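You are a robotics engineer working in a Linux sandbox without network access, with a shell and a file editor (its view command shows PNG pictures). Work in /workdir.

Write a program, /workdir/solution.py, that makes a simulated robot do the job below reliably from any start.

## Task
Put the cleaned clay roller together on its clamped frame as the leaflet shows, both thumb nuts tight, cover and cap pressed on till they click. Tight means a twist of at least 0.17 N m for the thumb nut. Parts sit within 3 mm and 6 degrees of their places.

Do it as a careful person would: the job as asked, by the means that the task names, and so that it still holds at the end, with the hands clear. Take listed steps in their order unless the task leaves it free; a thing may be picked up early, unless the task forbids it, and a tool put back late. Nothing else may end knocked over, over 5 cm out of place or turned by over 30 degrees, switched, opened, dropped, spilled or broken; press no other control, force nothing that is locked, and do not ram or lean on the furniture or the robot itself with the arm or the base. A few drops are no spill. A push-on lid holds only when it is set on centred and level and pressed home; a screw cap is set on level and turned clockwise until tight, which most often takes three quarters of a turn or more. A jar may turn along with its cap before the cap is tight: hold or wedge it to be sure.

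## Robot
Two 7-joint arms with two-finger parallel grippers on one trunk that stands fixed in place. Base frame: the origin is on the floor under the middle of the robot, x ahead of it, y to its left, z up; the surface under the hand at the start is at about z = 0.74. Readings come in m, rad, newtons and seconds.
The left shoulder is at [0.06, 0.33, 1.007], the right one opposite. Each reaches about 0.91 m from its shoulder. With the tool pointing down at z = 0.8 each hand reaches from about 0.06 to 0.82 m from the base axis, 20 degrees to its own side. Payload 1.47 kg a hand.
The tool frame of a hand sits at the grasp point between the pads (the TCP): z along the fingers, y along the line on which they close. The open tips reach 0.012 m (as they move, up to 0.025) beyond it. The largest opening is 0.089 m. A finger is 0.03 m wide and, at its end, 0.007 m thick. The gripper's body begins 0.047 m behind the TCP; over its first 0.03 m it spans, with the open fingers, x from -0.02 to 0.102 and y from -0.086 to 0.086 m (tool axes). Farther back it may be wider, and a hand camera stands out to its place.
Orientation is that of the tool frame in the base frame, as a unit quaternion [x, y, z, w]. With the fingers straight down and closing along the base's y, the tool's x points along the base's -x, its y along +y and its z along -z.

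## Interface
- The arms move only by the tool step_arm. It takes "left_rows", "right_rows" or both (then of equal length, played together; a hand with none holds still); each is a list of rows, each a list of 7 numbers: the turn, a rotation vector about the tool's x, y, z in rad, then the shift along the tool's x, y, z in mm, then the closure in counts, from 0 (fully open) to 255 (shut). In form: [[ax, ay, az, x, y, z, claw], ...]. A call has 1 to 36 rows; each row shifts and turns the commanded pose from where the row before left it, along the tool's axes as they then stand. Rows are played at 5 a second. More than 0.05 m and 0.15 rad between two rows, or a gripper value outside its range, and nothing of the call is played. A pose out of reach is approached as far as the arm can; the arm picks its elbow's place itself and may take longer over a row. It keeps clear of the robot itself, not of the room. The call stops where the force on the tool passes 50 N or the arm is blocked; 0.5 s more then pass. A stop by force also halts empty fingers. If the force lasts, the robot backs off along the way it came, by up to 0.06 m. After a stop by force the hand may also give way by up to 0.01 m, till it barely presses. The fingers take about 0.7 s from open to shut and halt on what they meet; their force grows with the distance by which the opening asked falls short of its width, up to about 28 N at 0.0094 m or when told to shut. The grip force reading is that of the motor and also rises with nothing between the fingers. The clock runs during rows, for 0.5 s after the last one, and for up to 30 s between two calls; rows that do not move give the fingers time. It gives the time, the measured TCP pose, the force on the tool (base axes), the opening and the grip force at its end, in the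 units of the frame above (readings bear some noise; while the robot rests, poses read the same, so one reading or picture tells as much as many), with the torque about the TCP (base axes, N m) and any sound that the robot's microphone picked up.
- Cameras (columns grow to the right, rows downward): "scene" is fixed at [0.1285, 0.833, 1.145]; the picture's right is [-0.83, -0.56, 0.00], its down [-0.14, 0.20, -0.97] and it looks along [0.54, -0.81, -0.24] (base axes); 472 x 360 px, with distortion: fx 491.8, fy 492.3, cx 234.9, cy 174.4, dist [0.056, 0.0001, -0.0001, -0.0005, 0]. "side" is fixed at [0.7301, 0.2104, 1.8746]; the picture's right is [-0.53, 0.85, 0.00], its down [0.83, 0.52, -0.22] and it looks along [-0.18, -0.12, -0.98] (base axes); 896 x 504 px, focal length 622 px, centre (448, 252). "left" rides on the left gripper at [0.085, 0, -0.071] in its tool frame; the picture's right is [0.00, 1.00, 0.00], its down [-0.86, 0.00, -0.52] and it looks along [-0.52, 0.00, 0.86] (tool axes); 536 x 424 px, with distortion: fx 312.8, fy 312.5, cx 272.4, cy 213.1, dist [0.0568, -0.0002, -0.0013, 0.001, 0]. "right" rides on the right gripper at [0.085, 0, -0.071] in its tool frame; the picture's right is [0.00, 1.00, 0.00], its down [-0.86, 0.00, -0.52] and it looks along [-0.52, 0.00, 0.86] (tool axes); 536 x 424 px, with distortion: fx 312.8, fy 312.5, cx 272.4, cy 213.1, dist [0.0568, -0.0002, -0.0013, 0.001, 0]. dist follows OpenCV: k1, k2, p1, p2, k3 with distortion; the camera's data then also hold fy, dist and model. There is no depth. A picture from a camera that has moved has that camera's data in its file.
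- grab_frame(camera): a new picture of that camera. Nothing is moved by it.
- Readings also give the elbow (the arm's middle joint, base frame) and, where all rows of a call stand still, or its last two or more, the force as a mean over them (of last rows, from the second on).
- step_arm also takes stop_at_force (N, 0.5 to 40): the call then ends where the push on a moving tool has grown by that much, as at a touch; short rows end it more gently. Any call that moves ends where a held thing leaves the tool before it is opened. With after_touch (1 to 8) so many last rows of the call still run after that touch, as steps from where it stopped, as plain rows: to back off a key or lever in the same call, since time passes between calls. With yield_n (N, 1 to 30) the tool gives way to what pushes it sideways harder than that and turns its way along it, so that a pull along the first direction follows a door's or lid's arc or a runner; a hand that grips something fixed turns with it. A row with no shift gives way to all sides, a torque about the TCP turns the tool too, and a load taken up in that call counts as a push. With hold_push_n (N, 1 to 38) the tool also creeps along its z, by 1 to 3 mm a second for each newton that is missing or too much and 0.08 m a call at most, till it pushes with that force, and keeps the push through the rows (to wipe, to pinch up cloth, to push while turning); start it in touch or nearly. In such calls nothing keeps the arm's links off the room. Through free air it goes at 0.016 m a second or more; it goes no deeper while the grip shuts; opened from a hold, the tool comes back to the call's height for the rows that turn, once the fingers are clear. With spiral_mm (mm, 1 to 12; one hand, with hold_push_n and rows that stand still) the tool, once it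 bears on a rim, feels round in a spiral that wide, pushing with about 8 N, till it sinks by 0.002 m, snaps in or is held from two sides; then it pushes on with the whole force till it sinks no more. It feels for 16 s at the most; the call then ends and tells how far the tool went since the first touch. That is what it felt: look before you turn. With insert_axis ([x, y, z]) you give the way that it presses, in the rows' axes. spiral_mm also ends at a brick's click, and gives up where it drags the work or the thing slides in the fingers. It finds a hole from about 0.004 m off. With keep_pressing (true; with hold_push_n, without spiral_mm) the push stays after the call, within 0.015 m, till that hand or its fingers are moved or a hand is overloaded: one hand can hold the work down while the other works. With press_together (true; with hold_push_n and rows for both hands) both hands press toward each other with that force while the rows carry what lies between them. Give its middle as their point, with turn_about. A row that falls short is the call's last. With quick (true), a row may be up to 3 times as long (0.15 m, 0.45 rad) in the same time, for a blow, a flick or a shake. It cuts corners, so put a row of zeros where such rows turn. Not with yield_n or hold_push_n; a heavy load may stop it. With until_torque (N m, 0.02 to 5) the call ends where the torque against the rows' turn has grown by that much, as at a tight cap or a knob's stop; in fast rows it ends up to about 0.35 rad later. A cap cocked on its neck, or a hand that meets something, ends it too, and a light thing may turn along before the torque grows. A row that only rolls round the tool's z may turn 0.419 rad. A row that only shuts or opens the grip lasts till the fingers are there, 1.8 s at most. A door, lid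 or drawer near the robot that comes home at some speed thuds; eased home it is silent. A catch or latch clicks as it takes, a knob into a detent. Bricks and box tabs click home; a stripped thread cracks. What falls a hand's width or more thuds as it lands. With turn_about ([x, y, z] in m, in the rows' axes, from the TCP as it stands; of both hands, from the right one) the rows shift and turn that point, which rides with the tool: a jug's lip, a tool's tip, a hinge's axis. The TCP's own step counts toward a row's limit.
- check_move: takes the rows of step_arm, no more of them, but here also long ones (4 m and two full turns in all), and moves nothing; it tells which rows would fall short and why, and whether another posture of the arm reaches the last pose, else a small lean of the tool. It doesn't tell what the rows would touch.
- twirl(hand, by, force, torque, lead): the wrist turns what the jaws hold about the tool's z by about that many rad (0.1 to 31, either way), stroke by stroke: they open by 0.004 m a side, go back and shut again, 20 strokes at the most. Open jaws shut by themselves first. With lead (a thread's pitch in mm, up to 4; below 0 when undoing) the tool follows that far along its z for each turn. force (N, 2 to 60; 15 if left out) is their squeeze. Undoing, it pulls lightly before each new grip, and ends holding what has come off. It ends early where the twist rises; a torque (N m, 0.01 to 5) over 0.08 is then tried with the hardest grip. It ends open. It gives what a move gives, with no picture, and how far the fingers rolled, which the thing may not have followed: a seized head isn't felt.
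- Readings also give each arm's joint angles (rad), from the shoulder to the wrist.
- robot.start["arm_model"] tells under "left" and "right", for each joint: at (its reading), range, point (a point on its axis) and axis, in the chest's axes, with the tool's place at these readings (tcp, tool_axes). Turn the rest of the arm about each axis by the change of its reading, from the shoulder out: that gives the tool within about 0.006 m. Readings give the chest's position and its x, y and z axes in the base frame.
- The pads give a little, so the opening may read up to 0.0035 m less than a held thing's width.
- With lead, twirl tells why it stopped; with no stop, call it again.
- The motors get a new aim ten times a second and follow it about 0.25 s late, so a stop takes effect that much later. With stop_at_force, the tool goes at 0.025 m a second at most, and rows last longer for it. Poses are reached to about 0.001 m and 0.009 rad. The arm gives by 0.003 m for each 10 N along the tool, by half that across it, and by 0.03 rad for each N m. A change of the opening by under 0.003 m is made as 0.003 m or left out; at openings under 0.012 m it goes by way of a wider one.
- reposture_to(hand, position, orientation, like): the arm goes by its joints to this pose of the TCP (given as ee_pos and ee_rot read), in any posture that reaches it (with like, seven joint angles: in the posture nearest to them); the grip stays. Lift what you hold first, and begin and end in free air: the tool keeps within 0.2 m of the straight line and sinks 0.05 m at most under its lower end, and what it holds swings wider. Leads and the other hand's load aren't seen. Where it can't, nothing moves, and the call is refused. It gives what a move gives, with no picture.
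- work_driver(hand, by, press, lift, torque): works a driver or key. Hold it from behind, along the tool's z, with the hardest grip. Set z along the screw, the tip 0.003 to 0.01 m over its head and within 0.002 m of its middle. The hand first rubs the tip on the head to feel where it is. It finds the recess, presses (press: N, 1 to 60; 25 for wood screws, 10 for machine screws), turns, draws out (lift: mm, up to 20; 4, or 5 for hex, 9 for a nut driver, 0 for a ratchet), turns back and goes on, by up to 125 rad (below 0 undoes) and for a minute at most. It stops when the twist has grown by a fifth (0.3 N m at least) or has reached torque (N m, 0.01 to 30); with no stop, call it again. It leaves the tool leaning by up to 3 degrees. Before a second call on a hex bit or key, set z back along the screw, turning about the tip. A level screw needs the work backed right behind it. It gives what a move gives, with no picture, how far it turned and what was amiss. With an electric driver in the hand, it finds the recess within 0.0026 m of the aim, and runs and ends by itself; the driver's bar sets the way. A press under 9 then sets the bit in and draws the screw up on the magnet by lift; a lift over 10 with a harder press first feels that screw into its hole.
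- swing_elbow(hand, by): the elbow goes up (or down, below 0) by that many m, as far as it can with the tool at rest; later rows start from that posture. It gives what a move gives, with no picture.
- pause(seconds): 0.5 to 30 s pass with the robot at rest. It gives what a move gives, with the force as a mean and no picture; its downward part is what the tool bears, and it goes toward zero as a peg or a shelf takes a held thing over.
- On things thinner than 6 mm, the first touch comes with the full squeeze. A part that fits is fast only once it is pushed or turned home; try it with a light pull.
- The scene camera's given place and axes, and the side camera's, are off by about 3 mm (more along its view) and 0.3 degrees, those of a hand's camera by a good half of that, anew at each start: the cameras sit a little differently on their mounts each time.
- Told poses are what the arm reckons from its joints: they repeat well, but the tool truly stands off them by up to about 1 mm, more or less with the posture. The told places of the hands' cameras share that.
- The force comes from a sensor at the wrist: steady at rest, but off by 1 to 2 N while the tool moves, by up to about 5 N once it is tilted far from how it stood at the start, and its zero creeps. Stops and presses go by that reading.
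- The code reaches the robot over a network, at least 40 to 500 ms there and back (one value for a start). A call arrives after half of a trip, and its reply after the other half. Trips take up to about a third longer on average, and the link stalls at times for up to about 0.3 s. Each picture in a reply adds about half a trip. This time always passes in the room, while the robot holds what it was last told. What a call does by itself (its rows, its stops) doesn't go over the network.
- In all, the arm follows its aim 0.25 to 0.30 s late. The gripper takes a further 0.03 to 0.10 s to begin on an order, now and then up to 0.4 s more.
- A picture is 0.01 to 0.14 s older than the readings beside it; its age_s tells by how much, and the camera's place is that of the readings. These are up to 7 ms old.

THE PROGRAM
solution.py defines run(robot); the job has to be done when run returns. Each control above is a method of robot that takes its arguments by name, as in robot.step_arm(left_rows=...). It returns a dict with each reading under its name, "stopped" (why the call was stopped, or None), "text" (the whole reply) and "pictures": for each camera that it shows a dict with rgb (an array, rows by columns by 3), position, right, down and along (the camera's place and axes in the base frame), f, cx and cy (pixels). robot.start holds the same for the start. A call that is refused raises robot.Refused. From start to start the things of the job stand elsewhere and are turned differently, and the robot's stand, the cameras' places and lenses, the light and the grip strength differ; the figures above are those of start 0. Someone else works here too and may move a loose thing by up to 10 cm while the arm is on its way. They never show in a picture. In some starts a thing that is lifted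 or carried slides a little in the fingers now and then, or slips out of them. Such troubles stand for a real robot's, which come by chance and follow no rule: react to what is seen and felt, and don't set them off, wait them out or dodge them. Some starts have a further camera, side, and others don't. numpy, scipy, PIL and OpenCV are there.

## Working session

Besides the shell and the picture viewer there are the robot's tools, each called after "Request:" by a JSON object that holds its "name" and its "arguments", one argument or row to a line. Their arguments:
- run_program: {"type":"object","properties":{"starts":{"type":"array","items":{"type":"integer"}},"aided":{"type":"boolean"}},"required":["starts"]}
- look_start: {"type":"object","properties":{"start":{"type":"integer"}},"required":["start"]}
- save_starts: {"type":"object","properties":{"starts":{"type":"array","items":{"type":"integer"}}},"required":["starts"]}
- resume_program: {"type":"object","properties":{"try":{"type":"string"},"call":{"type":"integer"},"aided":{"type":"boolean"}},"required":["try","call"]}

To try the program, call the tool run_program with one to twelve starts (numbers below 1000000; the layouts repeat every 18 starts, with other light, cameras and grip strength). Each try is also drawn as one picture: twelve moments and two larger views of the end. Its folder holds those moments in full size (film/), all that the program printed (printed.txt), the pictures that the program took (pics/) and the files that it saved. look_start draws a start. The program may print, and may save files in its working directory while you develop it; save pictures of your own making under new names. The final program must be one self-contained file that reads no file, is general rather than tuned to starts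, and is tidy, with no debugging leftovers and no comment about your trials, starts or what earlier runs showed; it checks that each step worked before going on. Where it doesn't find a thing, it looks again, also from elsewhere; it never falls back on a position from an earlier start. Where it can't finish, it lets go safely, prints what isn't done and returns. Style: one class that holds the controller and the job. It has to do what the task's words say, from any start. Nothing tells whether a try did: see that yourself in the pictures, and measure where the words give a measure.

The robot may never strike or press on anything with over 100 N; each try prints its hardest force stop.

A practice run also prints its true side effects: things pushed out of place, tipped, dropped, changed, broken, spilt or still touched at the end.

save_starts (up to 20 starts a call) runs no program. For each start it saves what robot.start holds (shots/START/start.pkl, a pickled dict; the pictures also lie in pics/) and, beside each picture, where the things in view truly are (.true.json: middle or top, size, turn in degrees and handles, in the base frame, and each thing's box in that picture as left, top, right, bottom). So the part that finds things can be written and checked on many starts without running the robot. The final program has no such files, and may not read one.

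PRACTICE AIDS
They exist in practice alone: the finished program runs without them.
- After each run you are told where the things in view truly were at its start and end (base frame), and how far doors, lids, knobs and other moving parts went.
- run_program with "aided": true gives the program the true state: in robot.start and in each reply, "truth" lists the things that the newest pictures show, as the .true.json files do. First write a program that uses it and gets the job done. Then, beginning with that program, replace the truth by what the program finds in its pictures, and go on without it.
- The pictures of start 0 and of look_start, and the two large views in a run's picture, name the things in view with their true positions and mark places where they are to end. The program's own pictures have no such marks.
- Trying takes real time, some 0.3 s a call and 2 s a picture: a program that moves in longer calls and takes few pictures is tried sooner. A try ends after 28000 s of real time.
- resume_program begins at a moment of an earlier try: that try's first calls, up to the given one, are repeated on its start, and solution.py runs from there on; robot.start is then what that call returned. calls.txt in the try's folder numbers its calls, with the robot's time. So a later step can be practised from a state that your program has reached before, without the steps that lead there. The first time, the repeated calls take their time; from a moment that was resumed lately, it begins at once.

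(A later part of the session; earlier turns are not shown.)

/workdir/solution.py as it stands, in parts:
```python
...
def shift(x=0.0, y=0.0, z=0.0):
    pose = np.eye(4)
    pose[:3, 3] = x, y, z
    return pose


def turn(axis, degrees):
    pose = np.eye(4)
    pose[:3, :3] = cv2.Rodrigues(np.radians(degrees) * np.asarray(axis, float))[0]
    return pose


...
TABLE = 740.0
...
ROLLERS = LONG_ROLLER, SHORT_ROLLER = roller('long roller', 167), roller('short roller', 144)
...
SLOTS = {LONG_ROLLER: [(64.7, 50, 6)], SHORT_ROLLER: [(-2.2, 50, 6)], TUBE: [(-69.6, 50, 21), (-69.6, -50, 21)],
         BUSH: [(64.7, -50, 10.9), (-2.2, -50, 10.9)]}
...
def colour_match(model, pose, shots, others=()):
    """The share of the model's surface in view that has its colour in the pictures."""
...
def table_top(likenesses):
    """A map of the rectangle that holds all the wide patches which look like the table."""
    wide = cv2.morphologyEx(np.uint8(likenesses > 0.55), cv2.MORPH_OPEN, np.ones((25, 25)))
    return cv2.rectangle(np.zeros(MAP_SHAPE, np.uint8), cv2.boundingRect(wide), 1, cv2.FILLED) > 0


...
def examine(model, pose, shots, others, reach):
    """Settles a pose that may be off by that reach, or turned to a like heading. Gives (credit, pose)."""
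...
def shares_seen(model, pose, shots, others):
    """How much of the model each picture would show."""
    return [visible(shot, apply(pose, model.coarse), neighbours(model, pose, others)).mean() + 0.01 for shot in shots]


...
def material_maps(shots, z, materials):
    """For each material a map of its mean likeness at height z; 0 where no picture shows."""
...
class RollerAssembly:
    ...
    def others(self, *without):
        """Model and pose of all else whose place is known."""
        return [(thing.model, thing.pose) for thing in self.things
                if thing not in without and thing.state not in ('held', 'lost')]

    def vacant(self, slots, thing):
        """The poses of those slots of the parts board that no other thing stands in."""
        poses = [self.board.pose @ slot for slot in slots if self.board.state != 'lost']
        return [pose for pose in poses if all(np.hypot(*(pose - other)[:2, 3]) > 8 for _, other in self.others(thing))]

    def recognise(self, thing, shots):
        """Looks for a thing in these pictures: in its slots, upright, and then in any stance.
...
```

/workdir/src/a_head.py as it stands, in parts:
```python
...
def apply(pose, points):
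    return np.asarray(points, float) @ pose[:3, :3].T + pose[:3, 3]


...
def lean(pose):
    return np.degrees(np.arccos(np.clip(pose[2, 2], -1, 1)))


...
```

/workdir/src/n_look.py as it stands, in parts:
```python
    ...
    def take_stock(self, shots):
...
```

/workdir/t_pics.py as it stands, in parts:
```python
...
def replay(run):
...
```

View /workdir/pics/s430.png

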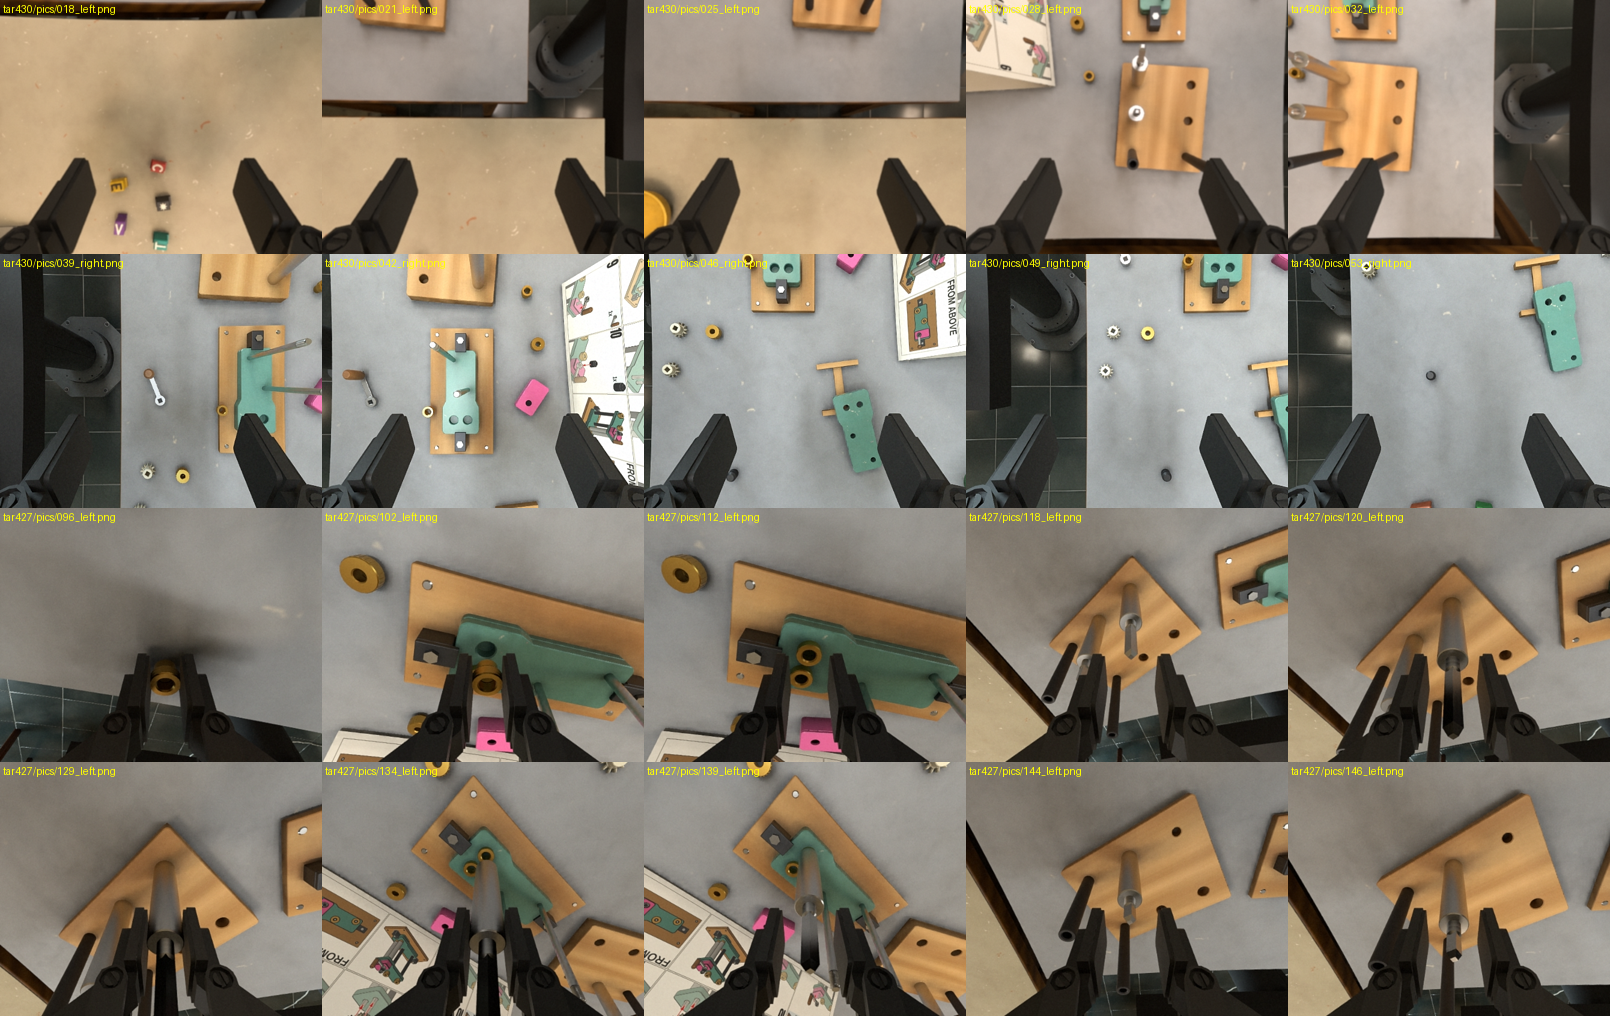

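```bash
cd /workdir && cmp solution.py final_034.txt && echo same && wc solution.py && python3 t_lint.py; ls; ls -d tries/* 2>/dev/null | tail -15
```

```text
same
  2066  13133 108312 solution.py
unused top ['run']
unused methods ['__init__']
unused methods []
unused methods ['__init__']
unused fields set()
unread attrs set()
long []
base0.py
build.py
calib1.py
calib2.pkl
calib2.py
calib3.py
colstat.py
colstat2.py
dev.py
dev_aided.py
dev_base.py
dev_cfg.py
dev_log.py
dev_res.py
dev_res2.py
dev_survey.py
dimfit.py
ed.py
final_023.txt
final_025.txt
final_033.txt
final_034.txt
fitleaf.py
fitparts.py
fitparts2.py
frames.json
frames.py
geo.py
lg.sh
ly.pkl
mk_ly.py
mk_mo.py
mk_rs.py
mkcases.py
mo0.pkl
mo1.pkl
mont.py
pics
plantest.py
rollcases.pkl
rollscr.pkl
runs
shades.pkl
shots
shots.py
show.py
sm.sh
solution.py
src
src_bak016
src_bak018
src_bak019
src_bak020
src_bak021
src_bak022
src_bak023
src_bak024
src_bak025
src_bak033
src_bak034
start0
state5738.pkl
surveys.py
t_cal.py
t_cal2.py
t_cal3.py
t_dist.py
t_end.py
t_fit.py
t_fl.py
t_flip.py
t_flip2.py
t_fp.py
t_fr.py
t_fv.py
t_hand.py
t_lint.py
t_loc.py
t_ly.py
t_ly2.py
t_mem.py
t_mem2.py
t_mo.py
t_pics.py
t_rank.py
t_rc.py
t_rc2.py
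t_re.py
t_rec.py
t_roll.py
t_rr.py
t_rs.py
t_rs2.py
t_rv.py
t_rv2.py
t_sc2.py
t_sc3.py
t_scr.py
t_sl2.py
t_slide.py
t_slips.py
t_sp.py
t_stock.py
t_surv.py
t_sw.py
t_sweep.py
t_syn.py
t_tab.py
t_v1.py
t_v323.py
truth_all.py
v_adv.py
```

```bash
cd /workdir && cat t_pics.py && ls runs | tail -12 && cat runs/034_start430/printed.txt && ls src && wc -l src/*
```

```text
from dev import *
import json,sys,time
def picture(f):
    p=json.load(open(f[:-4]+'.json')); p['rgb']=np.array(Image.open(f).convert('RGB')); return p
def replay(run):
    n=int(run.split('start')[1]); start=pickle.load(open(f'/workdir/shots/{n%18}/start.pkl','rb'))
    job=RollerAssembly(Record(start=start)); job.camera_offsets=dict.fromkeys(HANDS,np.zeros(3))
    files=[f for f in sorted(glob.glob(f'/workdir/runs/{run}/pics/*.png'),key=lambda f:int(f.split('/')[-1].split('_')[0])) if '/000_' not in f]
    start['pictures']['scene']=picture(f'/workdir/runs/{run}/pics/000_scene.png')
    def shot(k,opening=OPEN):
        f=files[k] if k<0 or k<10 else [f for f in files if int(f.split('/')[-1].split('_')[0])==k][0]
        p=picture(f); s=job.develop(f.split('_')[-1][:-4],make_shot(p,told_camera(p)@inverse(CAMERA_MOUNT),opening)); s.raw=p['rgb']; return s
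    S=[shot(k) for k in range(10)]
    for h in HANDS: job.tune_camera(h,[s for s in S if s.hand==h])
    return job,S,shot
if __name__=='__main__':
    job,S,shot=replay(sys.argv[1]); rec=job.recognise
    def spy(t,shots):
        r=rec(t,shots); print(t.model.name,f'{r[0]:.2f}',None if r[1] is None else (apply(r[1],t.model.centre).round(),round(lean(r[1])))); return r
    job.recognise=spy; job.take_stock(S); print(job.greys)
    for m in (GEAR,):
        for sc,p in sorted(locate(m,S,[o for o in job.others() if o[0] is not m],m.stances[:1]),key=lambda x:-x[0]): print(f'{sc:.2f}',apply(p,m.centre).round())
033_start329
033_start332
033_start335
034_start427
034_start428
034_start429
034_start430
034_start431
034_start432
034_start433
034_start434
034_start435
The spacer tube needs another try: it is not where it was seen.
The spacer tube needs another try: a closer look does not show it.
The spacer tube needs another try: a closer look does not show it.
The spacer tube needs another try: a closer look does not show it.
The clay roller is put together.
a_head.py
b_solid.py
c_parts.py
d_hand.py
e_see.py
f_find.py
m_move.py
n_look.py
o_plan.py
p_handle.py
q_job.py
   107 src/a_head.py
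   109 src/b_solid.py
    98 src/c_parts.py
   212 src/d_hand.py
   217 src/e_see.py
   466 src/f_find.py
   202 src/m_move.py
   199 src/n_look.py
   138 src/o_plan.py
   243 src/p_handle.py
    75 src/q_job.py
  2066 total
```

```bash
cd /workdir && grep -n "def " solution.py | head -220
```

```text
25:    def __init__(self, **values):
31:def shift(x=0.0, y=0.0, z=0.0):
37:def turn(axis, degrees):
43:def inverse(pose):
50:def apply(pose, points):
54:def unit(vectors):
59:def nudged(pose, twist, centre):
64:def spin_between(a, b):
69:def angle_between(a, b):
73:def distance(a, b):
77:def apart(model, a, b):
82:def blend(a, b, share):
88:def heading(pose):
92:def lean(pose):
96:def roll_of(pose):
101:def wrapped(degrees, period=360):
105:def downward(yaw=0.0, pitch=0.0):
112:def ring(corners, start=0.0):
117:def oblong(length, width, radius=0.0):
127:def solid(outline, profile, colour=None, at=(0, 0)):
139:def turned(profile, colour=None, at=(0, 0)):
143:def slab(outline, bottom, top, colour=None, at=(0, 0)):
147:def within(body, points):
156:def inside(solids, points):
168:def edges_of(body, spacing):
188:def thinned(points, spacing):
192:def build(solids, name, colour, symmetry, spacing=1.5, twins=(0,), stances=((0, 0),), bands=(), weight=0.0):
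227:def cheek_outline():
233:def teeth_outline():
238:def hole(radius, bottom, top, at=(0, 0)):
242:def band(width, bottom, top, spins=None, at=(0, 0)):
247:def roller(name, length):
297:def fitting(model, at, height, entry, yaw=0.0, fixing=None):
328:def tip_reach(opening):
333:def hand_boxes(opening):
350:def cropped(points, low, high):
356:def box_gaps(boxes, points):
363:def table_room(tools, opening):
370:def hand_room(tool, opening, cloud, least):
384:def crowding(gaps):
389:def fills(model, grasp, opening):
396:def behind_boxes(boxes, eye, points):
405:def holds(model):
432:def swing_cost(model, levers, tools):
437:def tilt_cost(tools):
443:def best_leg(source, target):
454:def link(start, levels, seat, direct):
475:def wrist_of(shoulder, tools):
484:def tool_at(shoulder, position, axis, twist):
492:def slack_of(shoulder, tools):
497:def strain(shoulder, tools):
504:def arm_room(shoulder, tool, cloud):
513:def eased(path, stride=45.0):
520:def straight(start, goal, stride=45.0):
524:def rows_along(poses, claw):
535:def told_camera(picture):
541:def gradients(rgb, blur):
548:def make_shot(picture, tool, opening):
556:def project(shot, points):
568:def on_level(shot, pixels, z):
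575:def sample(image, pixels):
582:def in_view(shot, points, margin=0.5):
593:def hidden_by(model, pose, eye, points, start=0.6):
606:def visible(shot, points, others):
613:def facing_edges(model, eye):
623:def facing_skin(model, eye, count=200):
631:def in_sight(facing, model, pose, shot, others=()):
638:def picture_normals(shot, points, directions):
644:def edge_strength(shot, pixels, normals):
652:def nearest_edges(shot, pixels, normals, reach):
665:def crowd(pixels):
671:def fit(model, pose, shots, spread, reaches=(5, 3, 2, 1.5), axes=np.eye(3), others=(), pivot=None):
707:def finger_outline(opening):
718:def calibrate(shots):
724:    def camera(values):
728:    def misfit(values, points, found, normals, weights, scale):
771:def shades_of(rgb):
776:def commonest_shade(shades, guess):
784:def likeness(shot, pixels, material):
790:def pixel_grid(shot, spacing):
795:def colour_match(model, pose, shots, others=()):
806:def resting(model, stance):
813:def set_downs(model):
824:def cells(points):
830:def map_points(z):
835:def height_map(things):
843:def vicinity(model, pose, reach):
848:def table_top(likenesses):
854:def ledges(others, area):
861:def edge_match(shot, view, grain, points, directions):
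868:def grain_of(model, shot, centre):
874:def open_spots(shot, pixels, z, floors, others):
885:def batches(count, samples):
891:def bars(model, spots, across, rate):
908:def unexplained(shot, others, grain):
920:def lying_rollers(model, shot, floors, others):
925:    def streak(points, _):
929:    def flanks(points, directions):
941:def sweep(model, stance, shot, floors, others):
958:    def placed(points, lot):
974:def best_of(scored):
978:def distinct(model, scored, count):
990:def polish(model, pose, shots, reach, others=(), axes=np.eye(3), pivot=None, effort=1):
1007:        def moved(points):
1018:def credit(model, pose, shots, support, others):
1026:def neighbours(model, pose, others):
1032:def plausible(model, pose, shots, others):
1050:def grounded(model, pose, eye):
1057:def flipped(model, pose, axis, degrees):
1062:def end_for_end(pose):
1067:def lookalikes(model, pose):
1075:def squared(model, pose):
1080:def sunk(model, pose):
1084:def examine(model, pose, shots, others, reach):
1114:def shares_seen(model, pose, shots, others):
1119:def locate(model, shots, others, stances, area):
1136:def weigh(model, pose, shots, others):
1145:def make_out(model, guess, seats, shots, others):
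1149:    def evidence(pair):
1171:def at_seat(model, pose, seat):
1177:def material_maps(shots, z, materials):
1188:def leaflet_pose(contrast, frame, shots):
1200:    def brighter_inside(pose):
1224:    def __init__(self, robot):
1250:    def call(self, control, **arguments):
1256:    def tool(self, hand):
1261:    def opening(self, hand):
1264:    def mishap(self, hand, tool, reason):
1269:    def play(self, hand, poses, **options):
1278:    def glide(self, hand, goal, stride=25.0, **options):
1281:    def settle(self, hand, goal, tolerance=0.45):
1291:    def rise(self, hand, by):
1294:    def lower(self, hand, height, force=7.0):
1300:    def push(self, hand, force, poses=None, **options):
1306:    def set_opening(self, hand, opening):
1310:    def ready_fingers(self, hand, opening):
1318:    def in_reach(self, hand, poses):
1326:    def obstacles(self, *without, detail='cloud'):
1336:    def passable(self, hand, tool, cloud):
1348:    def routes(self, hand, goal):
1359:            def across(share):
1371:    def travel(self, hand, goal, then=()):
1389:    def withdraw(self, hand):
1395:    def raise_elbow(self, hand):
1399:    def start_afresh(self, hand):
1415:    def snap(self, hand):
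1420:    def develop(self, hand, shot):
1426:    def overview(self, x, y):
1436:    def tune_camera(self, hand, shots):
1445:    def others(self, *without):
1450:    def vacant(self, slots, thing):
1455:    def recognise(self, thing, shots):
1471:    def convinces(thing, score):
1476:    def doubts(thing, pose):
1481:    def give_up_on(part, reason):
1487:    def follow_board(self, shots):
1500:    def viewpoints(self, hand, thing):
1515:    def look_around(self, thing):
1532:    def scrutinise(self, part):
1543:    def vantages(self, thing):
1557:    def search(self, thing):
1573:    def survey(self):
1590:    def take_stock(self, shots):
1614:    def station(self, model, pose, cloud, step=None):
1620:        def arm_costs(tools):
1628:        def rough_costs():
1637:        def work_out(hold):
1653:    def free_spots(self, part):
1666:    def stopovers(self, part, cloud):
1673:        def station(spot, yaw, stance):
1688:    def plan(self, part, step, direct=True):
1710:    def fingertip(self, part, spot, ways):
1730:    def ways_out(self, part):
1743:    def gets_walled_in(self, part, step):
1752:    def recheck(self, part, shots):
1774:    def pick(self, part, leg):
1805:    def holding(self, hand):
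1808:    def inspect_load(self, hand, carried=True):
1838:    def carry(self, hand, pose, height):
1854:    def release(self, hand):
1865:    def set_down(self, hand, pose):
1876:    def touch(self, part, spot, ways=((0, np.zeros(3)),)):
1886:    def drag_out(self, part):
1897:    def free_hands(self):
1911:    def slide_in(self, hand, step, seat):
1933:    def screw_tight(self, hand):
1952:    def click_home(self, hand, clicks):
1960:    def is_seated(self, hand, part, step, seat):
1969:    def install(self, part, step, leg):
1995:    def spare(self, step):
1999:    def take_on(self, part, step, direct):
2021:    def advance(self, part, step, direct=True):
2028:    def fetch_early(self):
2037:    def accomplish(self, step):
2049:    def work(self):
2065:def run(robot):
```

```bash
cd /workdir && sed -n 1018,1176p solution.py && sed -n 1415,1612p solution.py
```

```text
def credit(model, pose, shots, support, others):
    """How sure (0 to 1) it is that the model stands at this pose, by its edges and its colours.
    What would reach through the leaflet is more likely a piece of its print."""
    through = sum(within(BEHIND_SHEET, apply(inverse(place) @ pose, model.coarse)).mean()
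                  for other, place in others if other is SHEET)
    return support * np.sqrt(colour_match(model, pose, shots, others)) * (1 - through) ** 2


def neighbours(model, pose, others):
    centre = apply(pose, model.centre)
    return [(other, place) for other, place in others
            if np.linalg.norm(apply(place, other.centre) - centre) < other.radius + model.radius + 90]


def plausible(model, pose, shots, others):
    """Whether the model would stand clear of the other things, with bare table or one of them around it."""
    others, points = neighbours(model, pose, others), apply(pose, model.coarse)
    centre = apply(pose, model.centre)
    core, rim = points - 3 * unit(points - centre), points + 9 * unit((points - centre) * (1, 1, 0))
    for other, place in others:
        if (inside(other.solids, apply(inverse(place), core)).mean() > 0.25
                or other.bands and model.bands and np.linalg.norm(apply(place, other.centre) - centre) < 15):
            return False
    parts = [other for other in others if other[0].bands and model.bands]
    if not any(visible(shot, on_level(shot, project(shot, centre), TABLE + 1), parts) for shot in shots) and parts:
        return False
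    rim[:, 2] = TABLE + 0.5
    around = [likeness(shot, project(shot, rim[visible(shot, rim, [(model, pose), *others])]), 'ground')
              for shot in shots]
    return model in (FRAME, PLATE) or np.mean(np.concatenate([np.ones(8), *around]) > 0.3) > 0.6


def grounded(model, pose, eye):
    """The pose moved along the line of sight until the model's lowest point is on the nearest ledge."""
    gaps = apply(pose, model.cloud)[:, 2].min() - TABLE - np.array(LEDGES)
    ray = apply(pose, model.centre) - eye
    return shift(*-ray / ray[2] * np.clip(min(gaps, key=abs), -6, 6)) @ pose


def flipped(model, pose, axis, degrees):
    """The pose turned about one of the model's own axes through its centre."""
    return pose @ shift(*model.centre) @ turn(axis, degrees) @ shift(*-model.centre)


def end_for_end(pose):
    """A roller's pose with its body where it is, and its shaft at the other end."""
    return pose @ shift(z=64) @ turn(Y, 180) @ shift(z=-64)


def lookalikes(model, pose):
    """The poses in which the model looks much as it does in this one."""
    if model not in ROLLERS:
        return [flipped(model, pose, Z, yaw) for yaw in model.twins]
    ends = [pose, end_for_end(pose)] if lean(pose) > 45 else [pose]
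    return [end @ turn(Z, roll) for end in ends for roll in (0, 30, 60)]


def squared(model, pose):
    """A round part that lies on its side is rolled until its x axis is level."""
    return pose if model.symmetry else pose @ turn(Z, -roll_of(pose))


def sunk(model, pose):
    return max(TABLE - apply(pose, model.cloud)[:, 2].min(), 0)


def examine(model, pose, shots, others, reach):
    """Settles a pose that may be off by that reach, or turned to a like heading. Gives (credit, pose)."""
    near = neighbours(model, pose, others)
    seeing = [shot for shot in shots if in_view(shot, apply(pose, model.coarse)).mean() > 0.3]
    if not seeing:
        return 0.0, pose
    level = abs(pose[2, 2]) > 0.9
    spin = 16 if model is GEAR else 10 if model.symmetry or not level else 0
    starts = [(pose, 0.25, 0.2) if level else (pose, 0.4, 8)]
    if model is PLATE:
        starts = [(shift(*pose[:2, 3], TABLE) @ turn(Z, heading(pose)), 0.25, 0.2), (pose, 3, 12)]
    results = []
    for start, lift, tipping in starts:
        tries = [start]
        if reach:
            start = polish(model, start, seeing, (reach, reach, 4 * (lift - 0.25), tipping, tipping, spin), near)
            tries = [flipped(model, start, Z, yaw) for yaw in model.twins]
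        if reach and model in ROLLERS and not level:  # its shine may draw it aside
            tries += [shift(*aside * np.cross(Z, pose[:3, 2])) @ place for place, asides
                      in ((pose, (-3, 0, 3)), (start, (-5, 5))) for aside in asides]
        for twin in tries:
            for _ in range(1 if level else 2):
                twin = twin if level else grounded(model, twin, seeing[-1].pose[:3, 3])
                twin, support = fit(model, twin, seeing, (3, 3, lift, tipping / 2, tipping / 2, spin / 2), others=near)
            odd = max(min(abs(lean(twin) - tilt) for tilt, _ in (UPRIGHT, *model.stances)) - 15, 0)
            trust = 1 - 0.02 * lift - 0.03 * sunk(model, twin) - 0.02 * odd
            results.append((trust * credit(model, twin, seeing, support, near), squared(model, twin)))
    return best_of(results)


def shares_seen(model, pose, shots, others):
    """How much of the model each picture would show."""
    return [visible(shot, apply(pose, model.coarse), neighbours(model, pose, others)).mean() + 0.01 for shot in shots]


def locate(model, shots, others, stances, area):
    """The likeliest places of such a thing in an area of the map, as (credit, pose) pairs.
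    What is partly out of view counts less."""
    floors = ledges(others, area)[:None if model.bands else 1]
    found = []
    for stance in stances:
        guesses = []
        for shot in shots:
            guesses += (lying_rollers(model, shot, floors, others) if model in ROLLERS
                        else sweep(model, resting(model, stance), shot, floors, others))
        count = len(shots) + (11 if model in ROLLERS else 5)
        found += [examine(model, pose, shots, others, 13) for _, pose in distinct(model, guesses, count)]
    return [(score * np.any([in_view(shot, apply(pose, model.coarse)) for shot in shots], 0).mean()
             * min(max(shares_seen(model, pose, shots, others)) / 0.5, 1), pose)
            for score, pose in found if plausible(model, pose, shots, others)]


def weigh(model, pose, shots, others):
    """The mean credit of a pose in these pictures, each counting by how much of the model it shows."""
    others = neighbours(model, pose, others)
    shares = shares_seen(model, pose, shots, others)
    fits = [fit(model, pose, [shot], [0.4] * 6, (2, 1.5), others=others) for shot in shots]
    scores = [credit(model, near, [shot], support, others) for shot, (near, support) in zip(shots, fits)]
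    return np.average(scores, weights=shares) * min(max(shares) / 0.5, 1) * (1 - 0.03 * sunk(model, pose))


def make_out(model, guess, seats, shots, others):
    """The likeliest (credit, pose) of a part in close pictures, whether it rests in a stance or lies aslant.
    Of poses with like credits, that one wins which accounts for more edges."""

    def evidence(pair):
        near = neighbours(model, pair[1], others)
        outlines = [in_sight(facing_edges, model, pair[1], shot, near)[3] for shot in shots]
        return pair[0] * np.sum(1 + np.concatenate(outlines)) ** 0.75

    guesses = [guess, *seats] + [flipped(model, guess, X, 180)] * (INVERTED in model.stances)
    found = [examine(model, pose, shots, others, 5) for pose in guesses]
    found += locate(model, shots, others, model.stances, vicinity(model, guess, 50))
    scored = [(weigh(model, pose, shots, others), pose) for _, pose in distinct(model, found, 5)]
    reach = np.array([5, 5, 8] + [min(700 / model.radius, 35)] * 3)
    trust = 1 if model in ROLLERS else 0.9  # other parts seldom come to lie aslant
    for count in (4, 2):
        for _, pose in distinct(model, scored, count):
            near = neighbours(model, pose, others)
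            for scale, effort in ((1, 10 - count), (0.6, 3), (0.3, 2)):
                pose = polish(model, pose, shots, scale * reach, near, effort=effort)
            for twin in lookalikes(model, pose):
                twin = fit(model, twin, shots, (2, 2, 2, 5, 5, 5), others=near)[0]
                scored.append((trust * weigh(model, twin, shots, near), squared(model, twin)))
    return max(scored, key=evidence)


def at_seat(model, pose, seat):
    error = inverse(seat) @ pose
    return (np.linalg.norm(np.maximum(error[:3, 3], (-np.inf, -np.inf, 0))) < 3 and lean(error) < 6
            and (model.symmetry != 360 or abs(heading(error)) < 6))


    def snap(self, hand):
        picture = self.robot.grab_frame(camera=hand)['pictures'][hand]
        tool = shift(*-self.camera_offsets[hand]) @ told_camera(picture) @ inverse(CAMERA_MOUNT)
        return self.develop(hand, make_shot(picture, tool, self.opening(hand)))

    def develop(self, hand, shot):
        """Gives a picture its camera's true pose, and the shade that the table has in it."""
        shot.hand, shot.pose = hand, shot.tool @ self.mounts[hand]
        shot.grey = commonest_shade(shades_of(sample(shot.rgb, pixel_grid(shot, 6))), self.greys[hand])
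        return shot

    def overview(self, x, y):
        """A picture from high above this spot, or as near to it as an arm gets."""
        hand = HANDS[int(y < 0)]
        shoulder, camera = self.shoulders[hand], downward(90 if hand == 'left' else -90) @ turn(Z, 90)
        tool = shift(max(x, 400), y, TABLE + 370) @ camera @ inverse(CAMERA_MOUNT)
        while slack_of(shoulder, tool) < 15:
            tool = shift(*10 * unit((shoulder - tool[:3, 3]) * (1, 1, 0))) @ tool
        self.travel(hand, tool)
        return self.snap(hand)

    def tune_camera(self, hand, shots):
        self.mounts[hand] = calibrate(shots)
        middle = map_points(TABLE)[57:200:2, 200:400:2].reshape(-1, 3)
        shades = np.concatenate([shades_of(sample(shot.rgb, project(shot, middle[in_view(shot, middle)])))
                                 for shot in shots])
        self.greys[hand] = commonest_shade(shades, np.median(shades, 0))
        for shot in shots:
            self.develop(hand, shot)

    def others(self, *without):
        """Model and pose of all else whose place is known."""
        return [(thing.model, thing.pose) for thing in self.things
                if thing not in without and thing.state not in ('held', 'lost')]

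    def vacant(self, slots, thing):
        """The poses of those slots of the parts board that no other thing stands in."""
        poses = [self.board.pose @ slot for slot in slots if self.board.state != 'lost']
        return [pose for pose in poses if all(np.hypot(*(pose - other)[:2, 3]) > 8 for _, other in self.others(thing))]

    def recognise(self, thing, shots):
        """Looks for a thing in these pictures: in its slots, upright, and then in any stance.
        Gives the best (credit, pose), which is taken for the thing if it convinces."""
        model, others = thing.model, self.others(thing)
        slots = self.vacant([turn(Z, yaw) @ shift(*slot) for slot in SLOTS.get(model, ()) for yaw in (0, 180)], thing)
        best = 0.0, None
        for stances in (None, model.stances[:1], model.stances[1:]):
            found = ([examine(model, slot, shots, others, 0) for slot in slots + thing.seats] if stances is None
                     else locate(model, shots, others, stances, self.table))
            best = best_of([best, *((score - 0.13 * self.doubts(thing, pose), pose) for score, pose in found)])
            if self.convinces(thing, best[0]):
                thing.pose, thing.state = best[1], 'seen'
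                break
        return best

    @staticmethod
    def convinces(thing, score):
        """Whether a sighting is good enough to stop looking; each false one has raised the bar."""
        return score > min(LIKELY + 0.04 * len(thing.decoys), SURE)

    @staticmethod
    def doubts(thing, pose):
        """How often a closer look has failed to find the thing at this pose."""
        return sum(np.linalg.norm(apply(pose, thing.model.centre) - decoy) < 12 for decoy in thing.decoys)

    @staticmethod
    def give_up_on(part, reason):
        """Notes that what was taken for the part may be something else, and gives the setback to raise."""
        part.state = 'lost'
        part.decoys.append(apply(part.pose, part.model.centre))
        return Setback(reason)

    def follow_board(self, shots):
        """Sees whether the parts board has been moved, along with all that stands on it."""
        board, before = self.board, self.board.pose
        riders = {thing: thing.state for thing in self.things
                  if thing.model in SLOTS and thing.state not in ('held', 'lost') and before is not None
                  and inside(BOARD.solids, apply(inverse(before), thing.pose[:3, 3] - 2 * Z))}
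        for thing in riders:
            thing.state = 'lost'
        if self.recognise(board, shots)[0] > LIKELY and before is not None:
            board.pose = min(board.pose, board.pose @ turn(Z, 180), key=lambda pose: angle_between(pose, before))
        for thing, state in riders.items():
            thing.pose, thing.state = board.pose @ inverse(before) @ thing.pose, state

    def viewpoints(self, hand, thing):
        """The poses of the tool from which a thing can be seen closely, each with its line of sight and its merit."""
        model, cloud = thing.model, self.obstacles(detail='coarse')
        others = neighbours(model, thing.pose, self.others(thing))
        points = apply(thing.pose, thinned(model.coarse, model.radius / 2))
        for yaw, pitch, farther in itertools.product(range(0, 360, 30), (0, 20, 35, -50), (1, 1.5)):
            sight = apply(downward(yaw, pitch), SIGHT)
            eye = apply(thing.pose, model.centre) - farther * (115 + 1.5 * model.radius) * sight
            tool = shift(*eye) @ downward(yaw, pitch) @ shift(*-CAMERA_MOUNT[:3, 3])
            cost = strain(self.shoulders[hand], tool)
            if cost < np.inf and self.passable(hand, tool, cloud):
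                hidden = np.mean(np.any([hidden_by(*other, eye, points) for other in others], 0))
                merit = 1.3 - hidden - 0.1 * cost - 0.4 * farther + 0.1 * sight[2] ** 2
                yield Record(hand=hand, tool=tool, sight=sight, merit=merit)

    def look_around(self, thing):
        """Close pictures of a thing from three sides, by the hand that gets the better views."""
        views = max((list(self.viewpoints(hand, thing)) for hand in HANDS),
                    key=lambda views: sum(max(view.merit, 0.01) ** 2 for view in views))
        shots = []
        for _ in range(min(len(views), 6)):
            view = max(views, key=lambda view: view.merit)
            views.remove(view)
            for other in views:
                other.merit -= np.exp(-np.sum((other.sight - view.sight) ** 2) / 0.3)
            with contextlib.suppress(Setback):
                self.travel(view.hand, view.tool)
                shots.append(self.snap(view.hand))
            if len(shots) == 3:
                break
        return shots or [self.overview(*thing.pose[:2, 3])]

    def scrutinise(self, part):
        """Makes certain how a part lies, by a close look from several sides. Small parts are more easily
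        mistaken, so they have to show more clearly."""
        model = part.model
        if model in SLOTS and self.board.state != 'lost' and distance(part.pose, self.board.pose) < 150:
            self.follow_board([self.overview(*part.pose[:2, 3])])
        score, pose = make_out(model, part.pose, part.seats, self.look_around(part), self.others(part))
        if score < (CLEAR if model.radius < 30 else LIKELY) - 0.02 * part.hunts:
            raise self.give_up_on(part, 'a closer look does not show it')
        part.pose, part.state = pose, 'certain' if apart(model, pose, part.pose) < 30 + model.radius else 'doubtful'

    def vantages(self, thing):
        """Sets of pictures: of where a thing was last, then of all the table, and into the frame's corners."""
        spots = LOOKOUTS
        if thing.pose is not None:
            last = thing.pose[:2, 3]
            spots = [last, last + (0, 70), *sorted(spots, key=lambda spot: np.linalg.norm(spot - last))]
        shots = []
        for count, spot in enumerate(spots):
            with contextlib.suppress(Setback):
                shots = [*shots[-1:], self.overview(*spot)]
                yield shots
                if count == 3 and thing.seats:
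                    yield self.look_around(self.frame)

    def search(self, thing):
        """Looks for a thing anew. If no picture shows it clearly, a part is taken to be where it is likeliest."""
        best = 0.0, None
        for shots in self.vantages(thing):
            if thing.model in SLOTS:
                self.follow_board(shots)
            best = best_of([best, self.recognise(thing, shots)])
            if self.convinces(thing, best[0]):
                break
        if best[0] <= LIKELY:
            thing.hunts += 1
            if best[0] < DOUBTFUL / 2 or not thing.model.bands:
                thing.decoys.clear()
                raise Setback(f'the {thing.model.name} is nowhere to be seen')
        thing.pose, thing.state = best[1], 'doubtful' if thing.model.bands else 'seen'

    def survey(self):
        """Looks the table over, and finds the frame, the parts and what stands in the way."""
        for hand in HANDS:
            self.start_afresh(hand)
        shots = [self.overview(*spot) for spot in SURVEY]
        for hand in HANDS:
            self.tune_camera(hand, [shot for shot in shots if shot.hand == hand])
        self.take_stock(shots)
        for thing in 2 * self.things:
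            if thing.state == 'lost':
                with contextlib.suppress(Setback):
                    self.search(thing)
                    if thing.state == 'doubtful':
                        self.scrutinise(thing)
        self.sockets = [inverse(self.board.pose) @ shift(*pose[:3, 3]) for model, pose in self.others()
                        if model in ROLLERS and lean(pose) < 10 and self.board.state != 'lost']

    def take_stock(self, shots):
        table, paper, wood = material_maps(shots, TABLE + 2, ('table', 'paper', 'wood'))
        self.table = table_top(table)
        if self.recognise(self.frame, shots)[0] <= LIKELY:
            self.search(self.frame)
        self.frame.state = 'fixed'
        for hand in HANDS:
            self.frames[hand] = fit(FRAME, self.frame.pose, [shot for shot in shots if shot.hand == hand],
                                    (2, 2, 1, 0.1, 0.1, 0.5))[0]
        scene = make_shot(self.robot.start['pictures']['scene'], shift(z=-1000), OPEN)
        scene.pose = told_camera(self.robot.start['pictures']['scene'])
        self.things.append(Record(model=SHEET, pose=leaflet_pose(paper - table, self.frame.pose, [*shots, scene]),
                                  state='fixed'))
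        for thing in sorted(self.things, key=lambda thing: -thing.model.radius):
            if thing.state == 'lost':
                self.recognise(thing, shots)
        known = cv2.dilate(np.uint8(height_map(self.others()) > 2), np.ones((7, 7)))
        self.bare = self.table & (cv2.medianBlur(np.uint8(table > 0.55) | known, 5) > 0)
        inland = cv2.morphologyEx(np.uint8(self.bare), cv2.MORPH_CLOSE, np.ones((41, 41)))
        wooden = map_points(TABLE)[cv2.medianBlur(np.uint8(wood > 0.6), 3) * inland > known]
        self.clutter = np.concatenate([wooden + z * Z for z in (4, 8, 12)])

    # ------------------------------------------------------------ planning
```

```bash
cd /workdir && export OMP_NUM_THREADS=1 PYTHONPATH=.:$PYTHONPATH && cat > t_430.py <<'E'
from t_pics import *
job,S,shot=replay('034_start430'); rec=job.recognise
def spy(t,shots):
    r=rec(t,shots); print(t.model.name,f'{r[0]:.2f}',None if r[1] is None else (apply(r[1],t.model.centre).round(),round(lean(r[1])))); return r
job.recognise=spy; t=time.time(); job.take_stock(S); print(time.time()-t)
import pickle
print([ (p.model.name, None if p.pose is None else apply(p.pose,p.model.centre).round()) for p in job.parts])
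E
timeout 300 python3 t_430.py; ls runs/034_start430 | head -20
```

```text
frame 0.62 (array([ 595., -158.,  823.]), 0)
parts board 0.58 (array([582., 111., 750.]), 0)
long roller 0.46 (array([627.,  43., 829.]), 0)
side plate 0.56 (array([ 739., -505.,  754.]), 6)
short roller 0.46 (array([632., 110., 818.]), 0)
spacer tube 0.63 (array([637., 176., 815.]), 0)
spacer tube 0.41 (array([342.,  89., 751.]), 87)
crank 0.62 (array([ 413., -153.,  761.]), 0)
cover 0.60 (array([ 727., -168.,  750.]), 0)
gear 0.55 (array([ 386., -389.,  748.]), 0)
gear 0.53 (array([ 400., -313.,  748.]), 0)
thumb nut 0.64 (array([ 466., -318.,  748.]), 0)
thumb nut 0.56 (array([739., -67., 748.]), 0)
bush 0.52 (array([ 536., -194.,  760.]), 0)
bush 0.49 (array([718.,  31., 748.]), 0)
cap 0.68 (array([ 500., -589.,  748.]), 0)
113.08152604103088
calls.txt
film
film.png
pics
printed.txt
solution.pyTraceback (most recent call last):
  File "/workdir/t_430.py", line 7, in <module>
    print([ (p.model.name, None if p.pose is None else apply(p.pose,p.model.centre).round()) for p in job.parts])
                                                                                                      ^^^^^^^^^
AttributeError: 'RollerAssembly' object has no attribute 'parts'
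```

```bash
cd /workdir && export OMP_NUM_THREADS=1 PYTHONPATH=.:$PYTHONPATH && grep -n "LIKELY, \|DOUBTFUL\b.*=\|SLOTS =" -A1 solution.py | head; cat > t_430.py <<'E'
from t_pics import *
job,S,shot=replay('034_start430')
def put(model,c,k=0):
    pass
table, paper, wood = material_maps(S, TABLE + 2, ('table', 'paper', 'wood'))
job.table = table_top(table)
t=time.time()
job.recognise(job.board,S); print('board',time.time()-t)
for th in job.things:
    if th.model in ROLLERS: print(job.recognise(th,S)[0])
tubes=[th for th in job.things if th.model.name=='spacer tube']
m=tubes[0].model
for sl in job.vacant([turn(Z, yaw) @ shift(*slot) for slot in SLOTS[m] for yaw in (0,180)],tubes[0]):
    sc,p=examine(m,sl,S,job.others(),0)
    print(sl[:3,3].round(),f'{sc:.2f}',p[:3,3].round(1),np.round(shares_seen(m,sl,S,job.others()),2), colour_match(m,p,S,job.others()))
print(time.time()-t)
E
timeout 300 python3 t_430.py
```

```text
293:SLOTS = {LONG_ROLLER: [(64.7, 50, 6)], SHORT_ROLLER: [(-2.2, 50, 6)], TUBE: [(-69.6, 50, 21), (-69.6, -50, 21)],
294-         BUSH: [(64.7, -50, 10.9), (-2.2, -50, 10.9)]}
--
763:DOUBTFUL, LIKELY, CLEAR, SURE = 0.22, 0.3, 0.34, 0.45  # credits of a sighting
764-SURVEY = [(540, 590), (430, 400), (640, 400), (640, 130), (430, 130),
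board 6.313570499420166
0.46344156711445444
0.4607316937994599
[527.  45. 761.] 0.01 [526.8  49.4 761.3] [0.01 0.01 0.01 1.01 1.01 0.57 0.63 0.01 0.01 0.01] 0.01132370984701997
[637. 176. 761.] 0.63 [637.  176.4 760.7] [0.01 0.1  0.16 1.01 0.94 0.01 0.01 0.01 0.01 0.01] 0.6215377718590899
[538. 184. 761.] 0.00 [538.  184.1 761. ] [0.01 0.25 0.25 0.74 0.66 0.01 0.01 0.01 0.01 0.01] 0.4432518689466613
6.797930717468262
```

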